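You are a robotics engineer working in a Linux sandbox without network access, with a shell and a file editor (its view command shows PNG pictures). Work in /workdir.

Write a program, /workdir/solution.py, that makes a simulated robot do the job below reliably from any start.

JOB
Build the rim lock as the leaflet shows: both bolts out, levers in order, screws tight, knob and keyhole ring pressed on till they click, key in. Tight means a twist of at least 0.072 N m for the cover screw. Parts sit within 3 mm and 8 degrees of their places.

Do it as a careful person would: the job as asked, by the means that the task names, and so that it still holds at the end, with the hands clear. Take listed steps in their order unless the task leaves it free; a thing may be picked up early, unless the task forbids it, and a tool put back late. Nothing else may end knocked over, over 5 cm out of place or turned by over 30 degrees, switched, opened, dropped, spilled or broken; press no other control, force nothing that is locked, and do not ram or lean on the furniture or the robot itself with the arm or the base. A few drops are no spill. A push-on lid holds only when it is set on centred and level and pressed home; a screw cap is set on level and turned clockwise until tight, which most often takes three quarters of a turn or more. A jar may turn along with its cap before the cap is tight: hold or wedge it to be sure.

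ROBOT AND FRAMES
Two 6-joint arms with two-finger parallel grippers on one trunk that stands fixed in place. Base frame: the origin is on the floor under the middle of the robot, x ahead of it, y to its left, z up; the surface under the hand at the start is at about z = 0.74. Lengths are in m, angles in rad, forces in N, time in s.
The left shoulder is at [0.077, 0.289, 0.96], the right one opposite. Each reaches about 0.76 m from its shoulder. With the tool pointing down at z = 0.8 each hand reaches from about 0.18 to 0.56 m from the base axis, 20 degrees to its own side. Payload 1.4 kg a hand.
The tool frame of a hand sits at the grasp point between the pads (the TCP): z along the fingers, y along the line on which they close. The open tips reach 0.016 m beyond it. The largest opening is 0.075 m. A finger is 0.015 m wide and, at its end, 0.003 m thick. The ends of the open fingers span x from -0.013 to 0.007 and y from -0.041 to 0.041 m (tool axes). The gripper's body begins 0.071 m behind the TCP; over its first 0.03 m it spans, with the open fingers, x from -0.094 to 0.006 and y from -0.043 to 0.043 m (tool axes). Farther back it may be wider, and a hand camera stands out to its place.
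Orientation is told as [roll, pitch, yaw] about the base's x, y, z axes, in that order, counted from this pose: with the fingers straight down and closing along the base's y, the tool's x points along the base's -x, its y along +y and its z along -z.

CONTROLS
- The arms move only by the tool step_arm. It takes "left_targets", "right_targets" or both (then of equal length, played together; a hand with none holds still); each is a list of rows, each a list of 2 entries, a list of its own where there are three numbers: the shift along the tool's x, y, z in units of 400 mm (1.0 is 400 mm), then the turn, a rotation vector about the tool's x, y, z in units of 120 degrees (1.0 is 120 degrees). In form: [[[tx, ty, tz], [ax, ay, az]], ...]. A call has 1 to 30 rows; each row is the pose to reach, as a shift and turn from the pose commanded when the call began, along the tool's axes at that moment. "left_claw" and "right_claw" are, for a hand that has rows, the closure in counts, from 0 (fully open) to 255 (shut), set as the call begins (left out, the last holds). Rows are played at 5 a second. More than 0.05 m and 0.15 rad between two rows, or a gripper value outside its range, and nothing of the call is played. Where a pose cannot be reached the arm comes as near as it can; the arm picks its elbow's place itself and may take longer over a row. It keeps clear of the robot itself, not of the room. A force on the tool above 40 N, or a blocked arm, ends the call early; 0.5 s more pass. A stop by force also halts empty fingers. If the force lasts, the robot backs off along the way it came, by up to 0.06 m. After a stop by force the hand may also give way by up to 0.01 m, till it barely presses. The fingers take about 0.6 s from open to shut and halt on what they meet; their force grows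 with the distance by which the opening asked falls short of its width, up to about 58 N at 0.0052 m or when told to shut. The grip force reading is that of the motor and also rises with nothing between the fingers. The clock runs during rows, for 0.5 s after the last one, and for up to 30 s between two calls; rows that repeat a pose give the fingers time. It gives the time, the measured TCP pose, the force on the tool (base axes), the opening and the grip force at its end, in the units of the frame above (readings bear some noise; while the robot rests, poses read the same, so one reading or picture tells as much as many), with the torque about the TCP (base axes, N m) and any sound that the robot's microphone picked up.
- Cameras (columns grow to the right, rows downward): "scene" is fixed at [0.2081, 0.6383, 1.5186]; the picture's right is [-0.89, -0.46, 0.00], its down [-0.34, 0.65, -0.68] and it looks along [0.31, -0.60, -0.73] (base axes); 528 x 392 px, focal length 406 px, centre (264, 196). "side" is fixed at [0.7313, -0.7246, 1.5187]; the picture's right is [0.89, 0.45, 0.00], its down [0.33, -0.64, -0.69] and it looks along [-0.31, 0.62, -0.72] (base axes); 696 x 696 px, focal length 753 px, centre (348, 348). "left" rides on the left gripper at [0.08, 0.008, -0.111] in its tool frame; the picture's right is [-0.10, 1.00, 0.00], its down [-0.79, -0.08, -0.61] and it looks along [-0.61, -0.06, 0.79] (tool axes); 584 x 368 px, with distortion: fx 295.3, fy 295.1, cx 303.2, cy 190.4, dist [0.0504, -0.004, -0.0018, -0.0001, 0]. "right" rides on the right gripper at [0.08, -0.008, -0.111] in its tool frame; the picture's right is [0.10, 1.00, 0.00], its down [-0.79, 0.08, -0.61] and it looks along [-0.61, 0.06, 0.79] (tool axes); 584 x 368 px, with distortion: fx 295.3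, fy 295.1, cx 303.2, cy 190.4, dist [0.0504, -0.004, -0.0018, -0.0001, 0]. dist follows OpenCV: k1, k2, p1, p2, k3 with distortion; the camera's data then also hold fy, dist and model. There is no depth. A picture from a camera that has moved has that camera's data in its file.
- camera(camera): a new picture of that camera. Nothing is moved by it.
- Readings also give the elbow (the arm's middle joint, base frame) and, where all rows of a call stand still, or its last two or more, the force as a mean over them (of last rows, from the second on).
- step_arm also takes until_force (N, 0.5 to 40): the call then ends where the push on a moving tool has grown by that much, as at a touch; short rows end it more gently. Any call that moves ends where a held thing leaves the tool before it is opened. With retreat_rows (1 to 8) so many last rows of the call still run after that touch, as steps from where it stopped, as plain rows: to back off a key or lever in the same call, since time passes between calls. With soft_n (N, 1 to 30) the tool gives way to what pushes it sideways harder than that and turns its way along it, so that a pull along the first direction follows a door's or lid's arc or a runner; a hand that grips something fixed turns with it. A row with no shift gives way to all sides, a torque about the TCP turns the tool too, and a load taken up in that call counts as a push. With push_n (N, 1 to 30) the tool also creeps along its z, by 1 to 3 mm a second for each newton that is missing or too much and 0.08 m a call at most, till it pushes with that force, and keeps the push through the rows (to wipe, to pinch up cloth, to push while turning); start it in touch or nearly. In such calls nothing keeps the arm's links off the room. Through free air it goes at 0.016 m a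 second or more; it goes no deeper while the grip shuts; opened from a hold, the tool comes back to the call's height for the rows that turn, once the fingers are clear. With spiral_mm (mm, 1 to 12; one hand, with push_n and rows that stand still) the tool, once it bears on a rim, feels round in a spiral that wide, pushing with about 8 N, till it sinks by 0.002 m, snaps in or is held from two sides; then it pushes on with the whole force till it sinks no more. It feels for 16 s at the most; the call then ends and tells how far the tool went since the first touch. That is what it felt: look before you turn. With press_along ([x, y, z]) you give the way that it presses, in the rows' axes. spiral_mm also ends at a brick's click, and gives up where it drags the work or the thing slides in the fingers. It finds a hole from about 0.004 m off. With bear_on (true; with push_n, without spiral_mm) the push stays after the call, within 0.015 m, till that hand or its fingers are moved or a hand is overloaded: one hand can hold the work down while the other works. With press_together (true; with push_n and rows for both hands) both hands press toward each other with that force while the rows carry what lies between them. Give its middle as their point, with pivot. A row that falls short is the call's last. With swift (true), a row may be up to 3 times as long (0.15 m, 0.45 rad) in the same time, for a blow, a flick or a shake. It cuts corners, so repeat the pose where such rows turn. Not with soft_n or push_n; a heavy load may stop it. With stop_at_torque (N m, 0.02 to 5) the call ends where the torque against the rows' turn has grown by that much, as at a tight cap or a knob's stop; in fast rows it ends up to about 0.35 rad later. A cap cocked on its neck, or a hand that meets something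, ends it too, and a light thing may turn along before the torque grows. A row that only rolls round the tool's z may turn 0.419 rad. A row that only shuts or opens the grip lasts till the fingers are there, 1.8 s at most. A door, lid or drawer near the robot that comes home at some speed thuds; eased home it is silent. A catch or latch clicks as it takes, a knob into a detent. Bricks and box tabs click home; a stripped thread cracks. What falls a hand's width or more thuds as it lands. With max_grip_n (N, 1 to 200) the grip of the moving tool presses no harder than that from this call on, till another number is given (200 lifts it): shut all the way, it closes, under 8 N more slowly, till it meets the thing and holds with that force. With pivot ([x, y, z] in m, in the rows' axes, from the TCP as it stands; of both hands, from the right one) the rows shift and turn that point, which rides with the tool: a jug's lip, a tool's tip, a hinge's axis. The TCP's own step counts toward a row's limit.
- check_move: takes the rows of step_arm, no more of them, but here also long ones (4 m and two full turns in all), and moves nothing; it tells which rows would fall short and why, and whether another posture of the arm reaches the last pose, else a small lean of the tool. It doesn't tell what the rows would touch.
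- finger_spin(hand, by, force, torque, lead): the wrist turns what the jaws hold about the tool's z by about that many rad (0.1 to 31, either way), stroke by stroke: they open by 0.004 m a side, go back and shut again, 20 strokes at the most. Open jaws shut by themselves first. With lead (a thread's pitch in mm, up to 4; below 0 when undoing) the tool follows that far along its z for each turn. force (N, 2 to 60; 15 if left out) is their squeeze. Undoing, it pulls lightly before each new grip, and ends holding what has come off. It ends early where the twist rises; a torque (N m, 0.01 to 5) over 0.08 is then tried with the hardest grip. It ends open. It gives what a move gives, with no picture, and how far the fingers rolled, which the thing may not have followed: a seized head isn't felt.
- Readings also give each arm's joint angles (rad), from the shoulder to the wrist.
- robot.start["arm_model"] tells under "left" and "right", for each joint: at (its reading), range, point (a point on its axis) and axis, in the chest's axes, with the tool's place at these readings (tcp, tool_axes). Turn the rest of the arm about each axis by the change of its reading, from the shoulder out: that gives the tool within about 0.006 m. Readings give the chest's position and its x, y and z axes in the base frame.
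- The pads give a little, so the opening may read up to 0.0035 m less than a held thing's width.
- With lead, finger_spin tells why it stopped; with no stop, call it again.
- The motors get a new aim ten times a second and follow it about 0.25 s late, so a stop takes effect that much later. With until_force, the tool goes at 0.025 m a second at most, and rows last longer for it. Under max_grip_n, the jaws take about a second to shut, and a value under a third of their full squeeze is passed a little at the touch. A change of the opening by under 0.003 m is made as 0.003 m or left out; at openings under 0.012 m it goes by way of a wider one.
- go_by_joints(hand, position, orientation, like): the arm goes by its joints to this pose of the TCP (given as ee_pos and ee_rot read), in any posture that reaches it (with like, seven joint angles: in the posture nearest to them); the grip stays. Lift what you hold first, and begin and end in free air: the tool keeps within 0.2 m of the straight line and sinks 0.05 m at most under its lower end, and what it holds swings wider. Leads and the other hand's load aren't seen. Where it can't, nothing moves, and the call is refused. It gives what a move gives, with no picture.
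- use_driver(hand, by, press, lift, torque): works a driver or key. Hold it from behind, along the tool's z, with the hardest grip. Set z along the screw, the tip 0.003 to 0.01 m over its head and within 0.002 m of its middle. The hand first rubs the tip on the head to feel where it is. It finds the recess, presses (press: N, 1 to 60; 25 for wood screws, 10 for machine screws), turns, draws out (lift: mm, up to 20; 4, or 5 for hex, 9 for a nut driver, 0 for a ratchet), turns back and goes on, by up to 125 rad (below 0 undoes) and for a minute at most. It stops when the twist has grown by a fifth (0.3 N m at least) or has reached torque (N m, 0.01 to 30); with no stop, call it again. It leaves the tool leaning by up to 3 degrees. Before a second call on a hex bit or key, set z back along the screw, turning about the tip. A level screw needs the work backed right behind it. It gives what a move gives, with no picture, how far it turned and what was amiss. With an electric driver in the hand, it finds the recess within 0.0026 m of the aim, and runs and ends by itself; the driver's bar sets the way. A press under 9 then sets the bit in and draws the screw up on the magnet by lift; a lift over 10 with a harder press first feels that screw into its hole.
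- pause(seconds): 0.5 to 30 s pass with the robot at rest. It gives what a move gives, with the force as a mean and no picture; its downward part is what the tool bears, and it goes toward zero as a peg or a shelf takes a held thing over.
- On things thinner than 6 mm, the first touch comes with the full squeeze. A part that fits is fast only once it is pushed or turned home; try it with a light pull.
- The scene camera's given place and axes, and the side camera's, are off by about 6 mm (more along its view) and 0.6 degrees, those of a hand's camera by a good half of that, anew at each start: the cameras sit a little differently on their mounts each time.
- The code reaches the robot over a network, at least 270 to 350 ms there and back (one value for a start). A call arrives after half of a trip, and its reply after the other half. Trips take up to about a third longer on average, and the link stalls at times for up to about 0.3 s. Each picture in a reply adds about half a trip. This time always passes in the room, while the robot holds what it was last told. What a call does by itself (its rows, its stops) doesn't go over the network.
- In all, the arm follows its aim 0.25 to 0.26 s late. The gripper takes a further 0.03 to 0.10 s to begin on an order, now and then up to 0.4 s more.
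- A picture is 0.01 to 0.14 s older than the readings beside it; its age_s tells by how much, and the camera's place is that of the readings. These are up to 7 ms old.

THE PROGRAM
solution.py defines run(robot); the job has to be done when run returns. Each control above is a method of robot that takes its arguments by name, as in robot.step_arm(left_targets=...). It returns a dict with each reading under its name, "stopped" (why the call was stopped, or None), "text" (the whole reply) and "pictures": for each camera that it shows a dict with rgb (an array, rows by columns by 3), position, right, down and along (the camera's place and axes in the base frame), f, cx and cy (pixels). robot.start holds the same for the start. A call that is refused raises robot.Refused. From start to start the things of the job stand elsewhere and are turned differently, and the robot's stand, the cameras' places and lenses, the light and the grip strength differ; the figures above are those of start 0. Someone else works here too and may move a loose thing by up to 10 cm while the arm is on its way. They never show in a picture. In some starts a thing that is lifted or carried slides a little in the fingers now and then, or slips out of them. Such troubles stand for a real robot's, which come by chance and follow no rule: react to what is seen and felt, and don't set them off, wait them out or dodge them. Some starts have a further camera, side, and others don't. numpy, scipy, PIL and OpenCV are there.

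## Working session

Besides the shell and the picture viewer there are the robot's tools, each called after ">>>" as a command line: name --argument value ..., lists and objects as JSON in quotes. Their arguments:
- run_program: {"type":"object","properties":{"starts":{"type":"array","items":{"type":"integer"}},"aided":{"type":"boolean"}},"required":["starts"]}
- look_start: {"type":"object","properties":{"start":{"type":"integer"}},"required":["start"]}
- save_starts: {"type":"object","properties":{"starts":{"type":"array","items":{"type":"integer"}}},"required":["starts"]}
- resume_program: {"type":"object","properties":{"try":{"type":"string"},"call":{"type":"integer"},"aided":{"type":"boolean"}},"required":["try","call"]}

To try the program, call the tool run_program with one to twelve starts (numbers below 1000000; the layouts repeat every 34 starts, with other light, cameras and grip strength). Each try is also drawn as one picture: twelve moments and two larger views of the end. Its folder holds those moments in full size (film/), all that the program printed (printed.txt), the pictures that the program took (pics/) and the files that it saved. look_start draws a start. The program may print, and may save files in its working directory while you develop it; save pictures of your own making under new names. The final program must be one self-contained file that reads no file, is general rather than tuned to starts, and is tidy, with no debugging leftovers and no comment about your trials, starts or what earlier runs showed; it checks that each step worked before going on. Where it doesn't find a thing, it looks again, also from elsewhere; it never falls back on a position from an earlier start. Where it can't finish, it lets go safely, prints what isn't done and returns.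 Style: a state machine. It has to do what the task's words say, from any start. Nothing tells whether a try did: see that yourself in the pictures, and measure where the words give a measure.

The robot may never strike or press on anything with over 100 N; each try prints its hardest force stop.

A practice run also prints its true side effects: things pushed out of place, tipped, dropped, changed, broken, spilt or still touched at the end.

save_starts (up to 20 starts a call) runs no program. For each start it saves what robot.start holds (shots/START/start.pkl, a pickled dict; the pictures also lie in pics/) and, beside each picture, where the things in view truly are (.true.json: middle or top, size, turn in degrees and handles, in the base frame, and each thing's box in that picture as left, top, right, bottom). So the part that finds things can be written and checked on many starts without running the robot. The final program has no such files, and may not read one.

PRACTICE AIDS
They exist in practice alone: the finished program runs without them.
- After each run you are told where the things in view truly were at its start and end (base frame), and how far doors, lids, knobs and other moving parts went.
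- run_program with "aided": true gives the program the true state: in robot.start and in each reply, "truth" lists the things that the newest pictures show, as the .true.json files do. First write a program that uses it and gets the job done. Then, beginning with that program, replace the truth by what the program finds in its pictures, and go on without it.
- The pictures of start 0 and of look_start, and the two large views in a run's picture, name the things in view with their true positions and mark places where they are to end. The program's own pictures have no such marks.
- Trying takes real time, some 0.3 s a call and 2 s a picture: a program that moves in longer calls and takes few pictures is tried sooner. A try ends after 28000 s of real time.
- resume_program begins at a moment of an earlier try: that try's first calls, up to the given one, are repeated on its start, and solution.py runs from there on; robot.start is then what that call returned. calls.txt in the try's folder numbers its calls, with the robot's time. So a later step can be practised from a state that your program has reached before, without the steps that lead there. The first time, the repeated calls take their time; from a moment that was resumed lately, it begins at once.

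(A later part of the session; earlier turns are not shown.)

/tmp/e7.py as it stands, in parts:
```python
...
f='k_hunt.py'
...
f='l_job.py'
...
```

View /tmp/a.png

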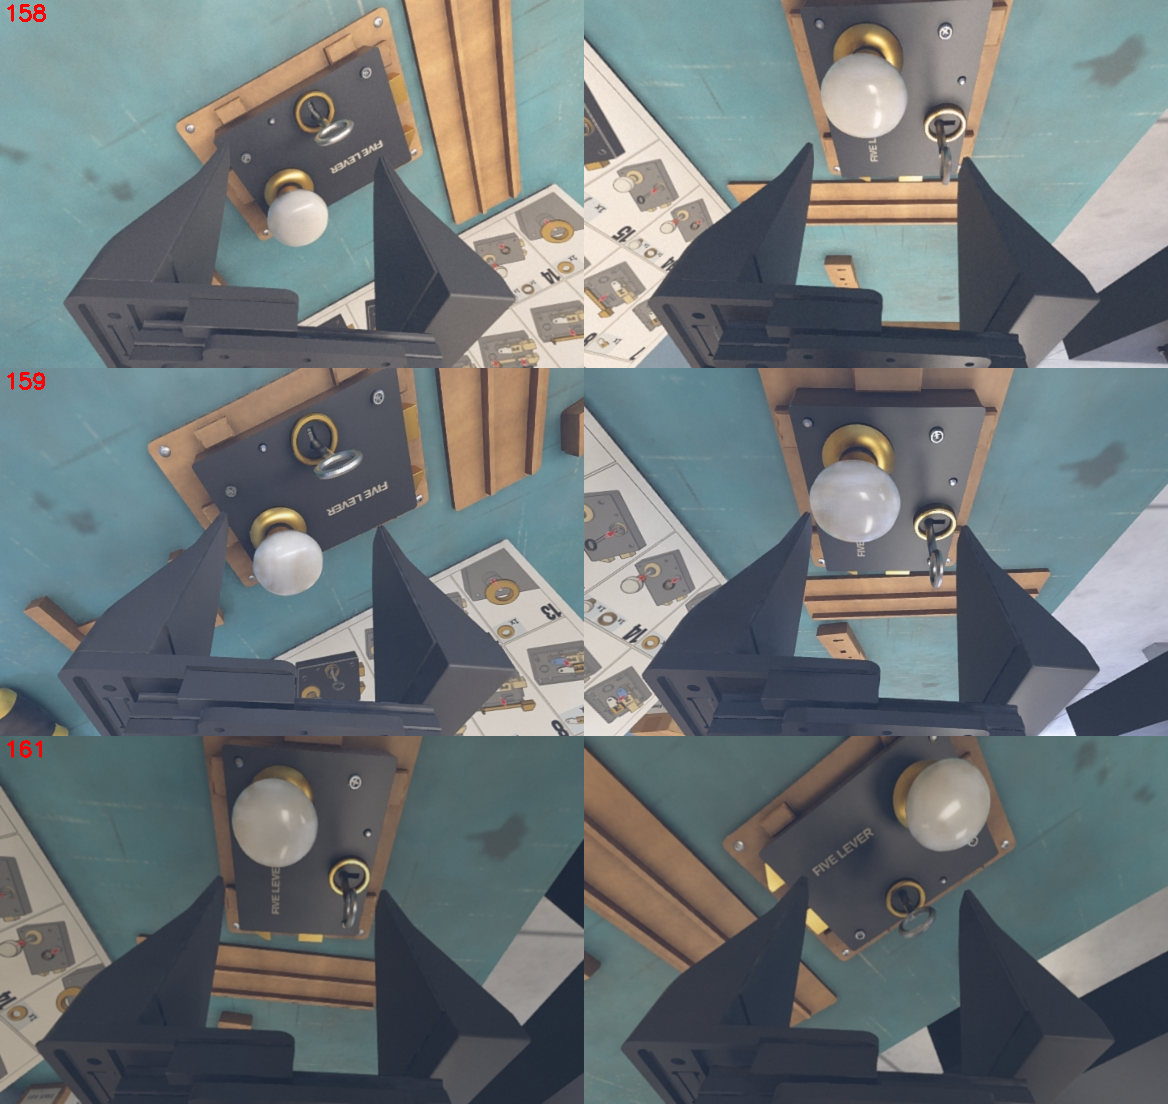

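>>> run_program --starts '[162,163,164,165,166,167,168,169,170]'

```text
start 162: the program ran to its end; ended at 7222 s after 2742 calls; force stops 0; side effects: none; picture: runs/058_start162/film.png
truly, at the start (base frame, m): brass deadbolt middle [0.623, -0.128, 0.749], turned 115.0 degrees; red lock lever middle [0.53, -0.002, 0.755], turned -89.0 degrees; yellow lock lever middle [0.356, -0.006, 0.755], turned -89.0 degrees; green lock lever middle [0.588, -0.001, 0.755], turned -89.0 degrees; blue lock lever middle [0.472, -0.003, 0.755], turned -89.0 degrees; white lock lever middle [0.414, -0.005, 0.755], turned -89.0 degrees; bevelled brass bolt middle [0.309, -0.268, 0.748], turned -58.0 degrees; latch spring middle [0.561, -0.291, 0.746], turned 86.0 degrees; brass follower middle [0.395, -0.307, 0.75], turned -62.0 degrees; black lock cover middle [0.474, -0.434, 0.758], turned -85.0 degrees; square spindle middle [0.61, 0.128, 0.771], turned -66.0 degrees; brass knob rose middle [0.379, 0.119, 0.744], turned 60.0 degrees; long bit key middle [0.312, -0.144, 0.743], turned -84.0 degrees; cover screw middle [0.597, 0.274, 0.744], turned -12.0 degrees; cover screw middle [0.334, 0.212, 0.744], turned -45.0 degrees; white china knob middle [0.484, 0.139, 0.764], turned 129.0 degrees
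truly, at the end (base frame, m): brass deadbolt middle [0.454, -0.171, 0.761], turned -90.0 degrees; red lock lever middle [0.454, -0.191, 0.756], turned -90.0 degrees; yellow lock lever middle [0.454, -0.191, 0.759], turned -90.0 degrees; green lock lever middle [0.453, -0.191, 0.762], turned -90.0 degrees; blue lock lever middle [0.454, -0.191, 0.765], turned -91.0 degrees; white lock lever middle [0.454, -0.191, 0.768], turned -91.0 degrees; bevelled brass bolt middle [0.503, -0.182, 0.76], turned -90.0 degrees; latch spring middle [0.503, -0.159, 0.762], turned 89.0 degrees; brass follower middle [0.494, -0.244, 0.761], turned -90.0 degrees; black lock cover middle [0.466, -0.2, 0.778], turned -90.0 degrees; square spindle middle [0.567, 0.292, 0.771], turned -86.0 degrees; brass knob rose middle [0.379, 0.119, 0.744], turned 60.0 degrees; long bit key middle [0.312, -0.159, 0.743], turned -85.0 degrees; cover screw middle [0.436, -0.26, 0.769], turned 82.0 degrees; cover screw middle [0.294, 0.255, 0.743], turned -105.0 degrees; white china knob middle [0.481, 0.142, 0.764], turned 129.0 degrees
pick: stopped in row 5 (right hand): the held thing left the tool; the commanded pose is now the measured one
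pick: the second screw is not where it was
pick: the second screw is not in the fingers as it should be
fit: the second screw is not in the fingers as it should be
fit: the second screw is not in the fingers as it should be
set_down: stopped in row 6 (left hand): the held thing left the tool; the commanded pose is now the measured one
fit: stopped in row 13 (right hand): the held thing left the tool; the commanded pose is now the measured one
pick: the fingers missed the second screw
pick: the fingers missed the second screw
pick: something is in the way of the right hand
Not done: second screw, spindle, rose, keyhole ring, knob, key

start 163: the program ran to its end; ended at 3075 s after 1193 calls; force stops 0; side effects: none; picture: runs/058_start163/film.png
truly, at the start (base frame, m): brass deadbolt middle [0.324, -0.18, 0.749], turned 146.0 degrees; red lock lever middle [0.526, 0.095, 0.755], turned -84.0 degrees; yellow lock lever middle [0.353, 0.077, 0.755], turned -84.0 degrees; green lock lever middle [0.583, 0.1, 0.755], turned -84.0 degrees; blue lock lever middle [0.468, 0.089, 0.755], turned -84.0 degrees; white lock lever middle [0.41, 0.083, 0.755], turned -84.0 degrees; bevelled brass bolt middle [0.375, -0.371, 0.748], turned 121.0 degrees; latch spring middle [0.261, -0.046, 0.746], turned 125.0 degrees; brass follower middle [0.365, -0.017, 0.749], turned -131.0 degrees; black lock cover middle [0.588, -0.33, 0.76], turned 86.0 degrees; square spindle middle [0.56, 0.225, 0.771], turned -90.0 degrees; brass knob rose middle [0.378, 0.229, 0.744], turned -152.0 degrees; long bit key middle [0.498, 0.221, 0.743], turned 2.0 degrees; cover screw middle [0.676, 0.279, 0.744], turned -111.0 degrees; cover screw middle [0.624, -0.116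, 0.744], turned 49.0 degrees; white china knob middle [0.652, 0.215, 0.764], turned -27.0 degrees
truly, at the end (base frame, m): brass deadbolt middle [0.453, -0.07, 0.761], turned -90.0 degrees; red lock lever middle [0.453, -0.09, 0.756], turned -92.0 degrees; yellow lock lever middle [0.454, -0.09, 0.759], turned -92.0 degrees; green lock lever middle [0.454, -0.09, 0.762], turned -92.0 degrees; blue lock lever middle [0.453, -0.091, 0.765], turned -90.0 degrees; white lock lever middle [0.454, -0.091, 0.768], turned -90.0 degrees; bevelled brass bolt middle [0.503, -0.083, 0.76], turned -90.0 degrees; latch spring middle [0.503, -0.059, 0.762], turned 89.0 degrees; brass follower middle [0.494, -0.144, 0.761], turned -93.0 degrees; black lock cover middle [0.466, -0.1, 0.778], turned -90.0 degrees; square spindle middle [0.483, -0.144, 0.779], turned 178.0 degrees; brass knob rose middle [0.483, -0.144, 0.778], turned 178.0 degrees; long bit key middle [0.429, -0.092, 0.795], turned -89.0 degrees; cover screw middle [0.422, -0.042, 0.769], turned -137.0 degrees; cover screw middle [0.435, -0.16, 0.769], turned -85.0 degrees; white china knob middle [0.483, -0.144, 0.81], turned -71.0 degrees
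check: the latch is not seen in its place

start 164: the program ran to its end; ended at 3545 s after 1439 calls; force stops 0; side effects: none; picture: runs/058_start164/film.png
truly, at the start (base frame, m): brass deadbolt middle [0.35, 0.202, 0.749], turned -83.0 degrees; red lock lever middle [0.603, 0.09, 0.755], turned -90.0 degrees; yellow lock lever middle [0.429, 0.09, 0.755], turned -90.0 degrees; green lock lever middle [0.661, 0.09, 0.755], turned -90.0 degrees; blue lock lever middle [0.545, 0.09, 0.755], turned -90.0 degrees; white lock lever middle [0.487, 0.09, 0.755], turned -90.0 degrees; bevelled brass bolt middle [0.445, -0.233, 0.748], turned 3.0 degrees; latch spring middle [0.521, -0.428, 0.746], turned 18.0 degrees; brass follower middle [0.418, -0.319, 0.749], turned 123.0 degrees; black lock cover middle [0.626, -0.314, 0.761], turned -161.0 degrees; square spindle middle [0.548, 0.215, 0.771], turned -88.0 degrees; brass knob rose middle [0.786, 0.159, 0.744], turned -14.0 degrees; long bit key middle [0.445, 0.171, 0.743], turned -91.0 degrees; cover screw middle [0.644, -0.032, 0.744], turned 97.0 degrees; cover screw middle [0.486, 0.343, 0.744], turned 111.0 degrees; white china knob middle [0.439, 0.265, 0.764], turned 141.0 degrees
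truly, at the end (base frame, m): brass deadbolt middle [0.503, -0.069, 0.761], turned -90.0 degrees; red lock lever middle [0.503, -0.09, 0.756], turned -90.0 degrees; yellow lock lever middle [0.504, -0.09, 0.759], turned -90.0 degrees; green lock lever middle [0.503, -0.09, 0.762], turned -90.0 degrees; blue lock lever middle [0.504, -0.09, 0.765], turned -91.0 degrees; white lock lever middle [0.503, -0.091, 0.768], turned -90.0 degrees; bevelled brass bolt middle [0.553, -0.083, 0.76], turned -90.0 degrees; brass follower middle [0.544, -0.143, 0.761], turned -90.0 degrees; black lock cover middle [0.516, -0.099, 0.778], turned -90.0 degrees; square spindle middle [0.533, -0.143, 0.779], turned -90.0 degrees; brass knob rose middle [0.534, -0.142, 0.778], turned -48.0 degrees; long bit key middle [0.478, -0.089, 0.795], turned -90.0 degrees; cover screw middle [0.486, -0.159, 0.769], turned -81.0 degrees; cover screw middle [0.473, -0.041, 0.769], turned 110.0 degrees; white china knob middle [0.533, -0.143, 0.81], turned 145.0 degrees; brass keyhole ring middle [0.478, -0.091, 0.778], turned -64.0 degrees
pick: the second screw is not in the fingers as it should be
pick: the knob is not where it was
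check: the key is not seen in its place

start 165: the program ran to its end; ended at 2950 s after 1157 calls; force stops 0; side effects: none; picture: runs/058_start165/film.png
truly, at the start (base frame, m): brass deadbolt middle [0.32, 0.12, 0.749], turned 159.0 degrees; red lock lever middle [0.565, 0.262, 0.755], turned -91.0 degrees; yellow lock lever middle [0.391, 0.264, 0.755], turned -91.0 degrees; green lock lever middle [0.623, 0.261, 0.755], turned -91.0 degrees; blue lock lever middle [0.507, 0.263, 0.755], turned -91.0 degrees; white lock lever middle [0.449, 0.263, 0.755], turned -91.0 degrees; bevelled brass bolt middle [0.364, -0.137, 0.748], turned -107.0 degrees; latch spring middle [0.287, 0.045, 0.746], turned -176.0 degrees; brass follower middle [0.579, 0.139, 0.749], turned 8.0 degrees; black lock cover middle [0.519, -0.137, 0.761], turned 57.0 degrees; square spindle middle [0.453, 0.415, 0.771], turned -97.0 degrees; brass knob rose middle [0.317, 0.354, 0.744], turned -13.0 degrees; long bit key middle [0.582, 0.412, 0.743], turned -38.0 degrees; cover screw middle [0.65, 0.44, 0.744], turned -121.0 degrees; cover screw middle [0.341, 0.489, 0.744], turned -40.0 degrees; white china knob middle [0.283, 0.201, 0.764], turned -20.0 degrees
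truly, at the end (base frame, m): brass deadbolt middle [0.453, 0.131, 0.761], turned -90.0 degrees; red lock lever middle [0.453, 0.109, 0.756], turned -89.0 degrees; yellow lock lever middle [0.452, 0.109, 0.759], turned -89.0 degrees; green lock lever middle [0.453, 0.109, 0.762], turned -91.0 degrees; blue lock lever middle [0.454, 0.109, 0.765], turned -91.0 degrees; white lock lever middle [0.453, 0.109, 0.768], turned -90.0 degrees; bevelled brass bolt middle [0.503, 0.118, 0.76], turned -90.0 degrees; latch spring middle [0.502, 0.142, 0.762], turned -90.0 degrees; brass follower middle [0.494, 0.056, 0.761], turned -89.0 degrees; black lock cover middle [0.465, 0.099, 0.778], turned -90.0 degrees; square spindle middle [0.483, 0.055, 0.779], turned -89.0 degrees; brass knob rose middle [0.483, 0.056, 0.778], turned 120.0 degrees; long bit key middle [0.428, 0.107, 0.795], turned -90.0 degrees; cover screw middle [0.435, 0.04, 0.769], turned 161.0 degrees; cover screw middle [0.422, 0.158, 0.769], turned 82.0 degrees; white china knob middle [0.483, 0.055, 0.81], turned 157.0 degrees
pick: the fingers missed the first screw

start 166: the program ran to its end; ended at 3936 s after 1444 calls; force stops 0; side effects: none; picture: runs/058_start166/film.png
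truly, at the start (base frame, m): brass deadbolt middle [0.365, -0.076, 0.749], turned 40.0 degrees; red lock lever middle [0.567, 0.067, 0.755], turned -94.0 degrees; yellow lock lever middle [0.394, 0.079, 0.755], turned -94.0 degrees; green lock lever middle [0.625, 0.063, 0.755], turned -94.0 degrees; blue lock lever middle [0.51, 0.071, 0.755], turned -94.0 degrees; white lock lever middle [0.452, 0.075, 0.755], turned -94.0 degrees; bevelled brass bolt middle [0.514, -0.222, 0.748], turned 176.0 degrees; latch spring middle [0.621, -0.175, 0.746], turned -87.0 degrees; brass follower middle [0.371, -0.283, 0.749], turned -128.0 degrees; black lock cover middle [0.568, -0.344, 0.761], turned -91.0 degrees; square spindle middle [0.617, 0.223, 0.771], turned -94.0 degrees; brass knob rose middle [0.757, 0.223, 0.744], turned 103.0 degrees; long bit key middle [0.456, 0.297, 0.743], turned -82.0 degrees; cover screw middle [0.541, 0.261, 0.744], turned 74.0 degrees; cover screw middle [0.491, 0.345, 0.744], turned 148.0 degrees; white china knob middle [0.63, 0.381, 0.764], turned 113.0 degrees
truly, at the end (base frame, m): brass deadbolt middle [0.503, -0.069, 0.761], turned -90.0 degrees; red lock lever middle [0.502, -0.09, 0.756], turned -89.0 degrees; yellow lock lever middle [0.503, -0.09, 0.759], turned -89.0 degrees; green lock lever middle [0.503, -0.09, 0.762], turned -90.0 degrees; blue lock lever middle [0.504, -0.09, 0.765], turned -90.0 degrees; white lock lever middle [0.503, -0.09, 0.768], turned -89.0 degrees; bevelled brass bolt middle [0.553, -0.084, 0.76], turned -90.0 degrees; latch spring middle [0.554, -0.06, 0.762], turned 90.0 degrees; black lock cover middle [0.515, -0.1, 0.778], turned -89.0 degrees; square spindle middle [0.617, 0.223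, 0.771], turned -94.0 degrees; brass knob rose middle [0.757, 0.223, 0.744], turned 103.0 degrees; long bit key middle [0.456, 0.297, 0.743], turned -82.0 degrees; cover screw middle [0.485, -0.16, 0.769], turned -94.0 degrees; cover screw middle [0.472, -0.042, 0.769], turned 127.0 degrees; white china knob middle [0.63, 0.381, 0.764], turned 113.0 degrees; brass keyhole ring middle [0.475, -0.326, 0.744], turned 75.0 degrees
screw_down: something is in the way of the right hand
screw_down: stopped in row 2 (right hand): the held thing left the tool; the commanded pose is now the measured one
choose: no hand can get at the second screw
choose: no hand can get at the second screw
choose: no hand can get at the second screw
choose: no hand can get at the second screw
choose: no hand can get at the second screw
choose: no hand can get at the second screw
choose: no hand can get at the second screw
choose: no hand can get at the second screw
choose: no hand can get at the second screw
choose: no hand can get at the second screw
Not done: second screw, spindle, rose, keyhole ring, knob, key

start 167: the program ran to its end; ended at 5037 s after 1786 calls; force stops 1, the hardest at 40 N; side effects: none; picture: runs/058_start167/film.png
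truly, at the start (base frame, m): brass deadbolt middle [0.267, -0.085, 0.749], turned -43.0 degrees; red lock lever middle [0.5, 0.185, 0.755], turned -89.0 degrees; yellow lock lever middle [0.326, 0.182, 0.755], turned -89.0 degrees; green lock lever middle [0.558, 0.186, 0.755], turned -89.0 degrees; blue lock lever middle [0.442, 0.184, 0.755], turned -89.0 degrees; white lock lever middle [0.384, 0.183, 0.755], turned -89.0 degrees; bevelled brass bolt middle [0.325, -0.237, 0.748], turned -98.0 degrees; latch spring middle [0.312, 0.1, 0.746], turned 35.0 degrees; brass follower middle [0.512, -0.064, 0.749], turned -126.0 degrees; black lock cover middle [0.423, -0.192, 0.761], turned 93.0 degrees; square spindle middle [0.602, 0.341, 0.771], turned -55.0 degrees; brass knob rose middle [0.377, 0.323, 0.744], turned 94.0 degrees; long bit key middle [0.608, -0.017, 0.743], turned 74.0 degrees; cover screw middle [0.296, 0.348, 0.743], turned -160.0 degrees; cover screw middle [0.571, 0.089, 0.744], turned -48.0 degrees; white china knob middle [0.419, 0.393, 0.764], turned 5.0 degrees
truly, at the end (base frame, m): brass deadbolt middle [0.403, 0.03, 0.761], turned -90.0 degrees; red lock lever middle [0.402, 0.008, 0.756], turned -89.0 degrees; yellow lock lever middle [0.403, 0.008, 0.759], turned -91.0 degrees; green lock lever middle [0.403, 0.008, 0.762], turned -91.0 degrees; blue lock lever middle [0.402, 0.008, 0.765], turned -89.0 degrees; white lock lever middle [0.403, 0.008, 0.768], turned -89.0 degrees; bevelled brass bolt middle [0.453, 0.018, 0.76], turned -90.0 degrees; latch spring middle [0.454, 0.042, 0.762], turned -89.0 degrees; black lock cover middle [0.415, -0.001, 0.778], turned -90.0 degrees; square spindle middle [0.433, -0.045,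 0.779], turned -178.0 degrees; brass knob rose middle [0.433, -0.044, 0.778], turned -130.0 degrees; long bit key middle [0.378, 0.007, 0.795], turned -89.0 degrees; cover screw middle [0.385, -0.061, 0.769], turned 141.0 degrees; white china knob middle [0.433, -0.045, 0.81], turned 111.0 degrees; brass keyhole ring middle [0.377, 0.007, 0.778], turned 123.0 degrees; ribbed rest middle [0.442, 0.184, 0.747], turned -89.0 degrees
check: the latch is not seen in its place
pick: the first screw is not where it was
pick: the fingers missed the first screw
find: the left hand fell short of a pose
find: the right hand fell short of a pose
press_home: something is in the way of the left hand

start 168: the program ran to its end; ended at 3924 s after 1438 calls; force stops 0; side effects: none; picture: runs/058_start168/film.png
truly, at the start (base frame, m): brass deadbolt middle [0.215, 0.333, 0.749], turned -143.0 degrees; red lock lever middle [0.423, 0.176, 0.755], turned -80.0 degrees; yellow lock lever middle [0.252, 0.144, 0.755], turned -80.0 degrees; green lock lever middle [0.48, 0.186, 0.755], turned -80.0 degrees; blue lock lever middle [0.366, 0.165, 0.755], turned -80.0 degrees; white lock lever middle [0.309, 0.155, 0.755], turned -80.0 degrees; bevelled brass bolt middle [0.252, -0.127, 0.748], turned 84.0 degrees; latch spring middle [0.177, 0.03, 0.746], turned 171.0 degrees; brass follower middle [0.365, -0.217, 0.749], turned -73.0 degrees; black lock cover middle [0.466, -0.262, 0.761], turned -91.0 degrees; square spindle middle [0.46, 0.325, 0.771], turned -90.0 degrees; brass knob rose middle [0.331, 0.505, 0.744], turned 43.0 degrees; long bit key middle [0.498, -0.017, 0.743], turned -36.0 degrees; cover screw middle [0.387, 0.472, 0.744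], turned -137.0 degrees; cover screw middle [0.4, 0.303, 0.744], turned -153.0 degrees; white china knob middle [0.547, 0.315, 0.764], turned 92.0 degrees
truly, at the end (base frame, m): brass deadbolt middle [0.353, 0.031, 0.761], turned -90.0 degrees; red lock lever middle [0.353, 0.009, 0.756], turned -91.0 degrees; yellow lock lever middle [0.353, 0.009, 0.759], turned -93.0 degrees; green lock lever middle [0.353, 0.01, 0.762], turned -92.0 degrees; blue lock lever middle [0.353, 0.01, 0.765], turned -92.0 degrees; white lock lever middle [0.353, 0.01, 0.768], turned -90.0 degrees; bevelled brass bolt middle [0.402, 0.018, 0.76], turned -90.0 degrees; latch spring middle [0.403, 0.041, 0.762], turned 91.0 degrees; brass follower middle [0.394, -0.043, 0.761], turned -88.0 degrees; black lock cover middle [0.365, 0.0, 0.778], turned -90.0 degrees; square spindle middle [0.383, -0.044, 0.779], turned 93.0 degrees; brass knob rose middle [0.383, -0.044, 0.778], turned 135.0 degrees; long bit key middle [0.498, -0.017, 0.743], turned -36.0 degrees; cover screw middle [0.322, 0.059, 0.769], turned 58.0 degrees; white china knob middle [0.631, 0.285, 0.759], turned 69.0 degrees; screw holder middle [0.46, 0.345, 0.749], turned -90.0 degrees
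screw_down: the second screw would not tighten
pick: the knob is not where it was
Not done: cut off by the wall clock

start 169: the program ran to its end; ended at 4424 s after 1614 calls; force stops 0; side effects: none; picture: runs/058_start169/film.png
truly, at the start (base frame, m): brass deadbolt middle [0.244, -0.041, 0.749], turned -68.0 degrees; red lock lever middle [0.525, 0.087, 0.755], turned -88.0 degrees; yellow lock lever middle [0.351, 0.082, 0.755], turned -88.0 degrees; green lock lever middle [0.583, 0.089, 0.755], turned -88.0 degrees; blue lock lever middle [0.467, 0.085, 0.755], turned -88.0 degrees; white lock lever middle [0.409, 0.084, 0.755], turned -88.0 degrees; bevelled brass bolt middle [0.275, -0.227, 0.748], turned -131.0 degrees; latch spring middle [0.515, -0.138, 0.746], turned 130.0 degrees; brass follower middle [0.544, -0.059, 0.749], turned 5.0 degrees; black lock cover middle [0.444, -0.303, 0.761], turned -28.0 degrees; square spindle middle [0.566, 0.232, 0.771], turned -72.0 degrees; brass knob rose middle [0.399, 0.331, 0.744], turned 67.0 degrees; long bit key middle [0.271, 0.288, 0.743], turned -143.0 degrees; cover screw middle [0.33, 0.261, 0.743], turned 133.0 degrees; cover screw middle [0.548, -0.006, 0.744], turned 23.0 degrees; white china knob middle [0.4, 0.208, 0.764], turned 115.0 degrees
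truly, at the end (base frame, m): brass deadbolt middle [0.403, -0.069, 0.761], turned -90.0 degrees; red lock lever middle [0.403, -0.09, 0.756], turned -88.0 degrees; yellow lock lever middle [0.403, -0.091, 0.759], turned -88.0 degrees; green lock lever middle [0.403, -0.09, 0.762], turned -88.0 degrees; blue lock lever middle [0.405, -0.091, 0.765], turned -94.0 degrees; bevelled brass bolt middle [0.454, -0.083, 0.76], turned -91.0 degrees; latch spring middle [0.453, -0.059, 0.762], turned -90.0 degrees; brass follower middle [0.445, -0.143, 0.761], turned -87.0 degrees; black lock cover middle [0.415, -0.1, 0.778], turned -90.0 degrees; square spindle middle [0.434, -0.143, 0.779], turned -177.0 degrees; brass knob rose middle [0.433, -0.144, 0.778], turned 63.0 degrees; long bit key middle [0.379, -0.092, 0.795], turned -88.0 degrees; cover screw middle [0.385, -0.159, 0.769], turned 95.0 degrees; white china knob middle [0.434, -0.143, 0.81], turned 114.0 degrees; brass keyhole ring middle [0.378, -0.092, 0.778], turned 78.0 degrees; cover rest middle [0.414, -0.333, 0.747], turned -116.0 degrees
check: the deadbolt is not seen in its place
fit: the first screw would not go in
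check: the key is not seen in its place
fit: the key would not go in
pick: the fingers missed the key
find: the left hand fell short of a pose
fit: the key would not go in

start 170: the program ran to its end; ended at 4301 s after 1592 calls; force stops 0; side effects: none; picture: runs/058_start170/film.png
truly, at the start (base frame, m): brass deadbolt middle [0.624, -0.116, 0.749], turned -144.0 degrees; red lock lever middle [0.497, 0.041, 0.755], turned -92.0 degrees; yellow lock lever middle [0.324, 0.048, 0.755], turned -92.0 degrees; green lock lever middle [0.555, 0.039, 0.755], turned -92.0 degrees; blue lock lever middle [0.44, 0.043, 0.755], turned -92.0 degrees; white lock lever middle [0.382, 0.046, 0.755], turned -92.0 degrees; bevelled brass bolt middle [0.292, -0.218, 0.748], turned -72.0 degrees; latch spring middle [0.378, -0.342, 0.746], turned 1.0 degrees; brass follower middle [0.33, -0.427, 0.749], turned -38.0 degrees; black lock cover middle [0.51, -0.391, 0.761], turned -26.0 degrees; square spindle middle [0.667, 0.173, 0.771], turned -72.0 degrees; brass knob rose middle [0.629, 0.359, 0.744], turned -6.0 degrees; long bit key middle [0.508, 0.262, 0.743], turned -180.0 degrees; cover screw middle [0.283, 0.326, 0.744], turned 142.0 degrees; cover screw middle [0.345, -0.135, 0.743], turned 165.0 degrees; white china knob middle [0.519, 0.356, 0.764], turned -110.0 degrees
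truly, at the end (base frame, m): brass deadbolt middle [0.454, -0.12, 0.761], turned -91.0 degrees; red lock lever middle [0.452, -0.141, 0.756], turned -87.0 degrees; yellow lock lever middle [0.452, -0.141, 0.759], turned -87.0 degrees; green lock lever middle [0.452, -0.141, 0.762], turned -87.0 degrees; blue lock lever middle [0.452, -0.141, 0.765], turned -87.0 degrees; white lock lever middle [0.453, -0.141, 0.768], turned -89.0 degrees; bevelled brass bolt middle [0.503, -0.133, 0.76], turned -90.0 degrees; latch spring middle [0.504, -0.11, 0.762], turned 91.0 degrees; brass follower middle [0.495, -0.195, 0.761], turned -92.0 degrees; black lock cover middle [0.465, -0.151, 0.778], turned -90.0 degrees; square spindle middle [0.484, -0.195, 0.779], turned -3.0 degrees; brass knob rose middle [0.484, -0.195, 0.778], turned -23.0 degrees; long bit key middle [0.429, -0.143, 0.795], turned -89.0 degrees; cover screw middle [0.423, -0.092, 0.769], turned -83.0 degrees; cover screw middle [0.436, -0.21, 0.769], turned 114.0 degrees; white china knob middle [0.484, -0.195, 0.81], turned -176.0 degrees
fit: stopped in row 6 (right hand): the held thing left the tool; the commanded pose is now the measured one
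screw_down: the second screw is not in its hole
solution.py:1471: RuntimeWarning: invalid value encountered in arccos
  return shift, np.degrees(np.arccos(min(1.0, abs(cosine) if self.shape in (SPRING, RING) else cosine)))
fit: the spindle sits badly in the fingers
fit: the spindle sits badly in the fingers
```

```bash
cd /workdir && export OMP_NUM_THREADS=1 && cp bak/final_1225.py solution.py && cmp solution.py runs/057_start158/solution.py && echo "identical to the file run on 158-161" && cmp -n $(stat -c%s solution.py) solution.py runs/058_start163/solution.py && echo "158-161 file is the prefix of the file run on 162-170" && grep -c "_LIMIT\|_Clocked" solution.py; tail -6 solution.py; rm -f /tmp/a.png; timeout 40 python3 - <<'E'
import cv2,glob,numpy as np
ims=[]
for s in range(162,171):
    fs=sorted(glob.glob(f'/workdir/runs/058_start{s}/pics/*.png'),key=lambda f:int(f.split('/')[-1].split('_')[0]))
    im=cv2.resize(cv2.imread(fs[-2]),(530,334),interpolation=cv2.INTER_AREA); cv2.putText(im,str(s),(4,22),0,.8,(0,0,255),2); ims.append(im)
cv2.imwrite('/tmp/a.png',np.vstack([np.hstack(ims[i:i+3]) for i in (0,3,6)]))
E
```

```text
identical to the file run on 158-161
158-161 file is the prefix of the file run on 162-170
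0

def run(robot):
    job = Job(robot)
    state = job.survey
    while state:
        state = job.step(state)
```

View /tmp/a.png

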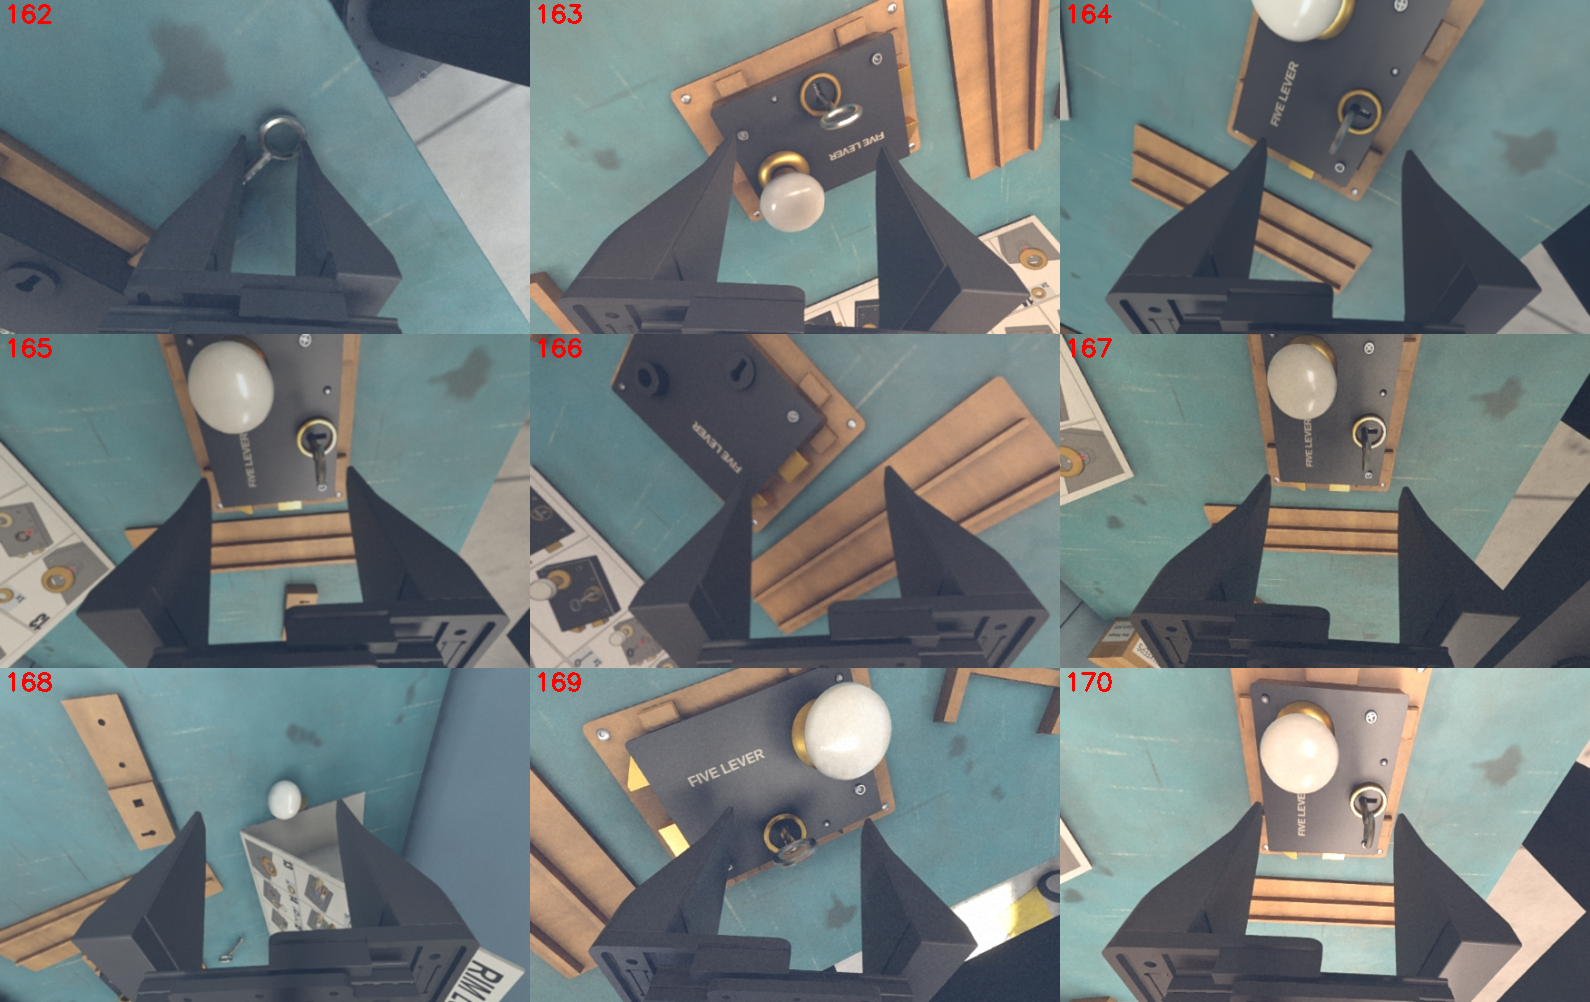

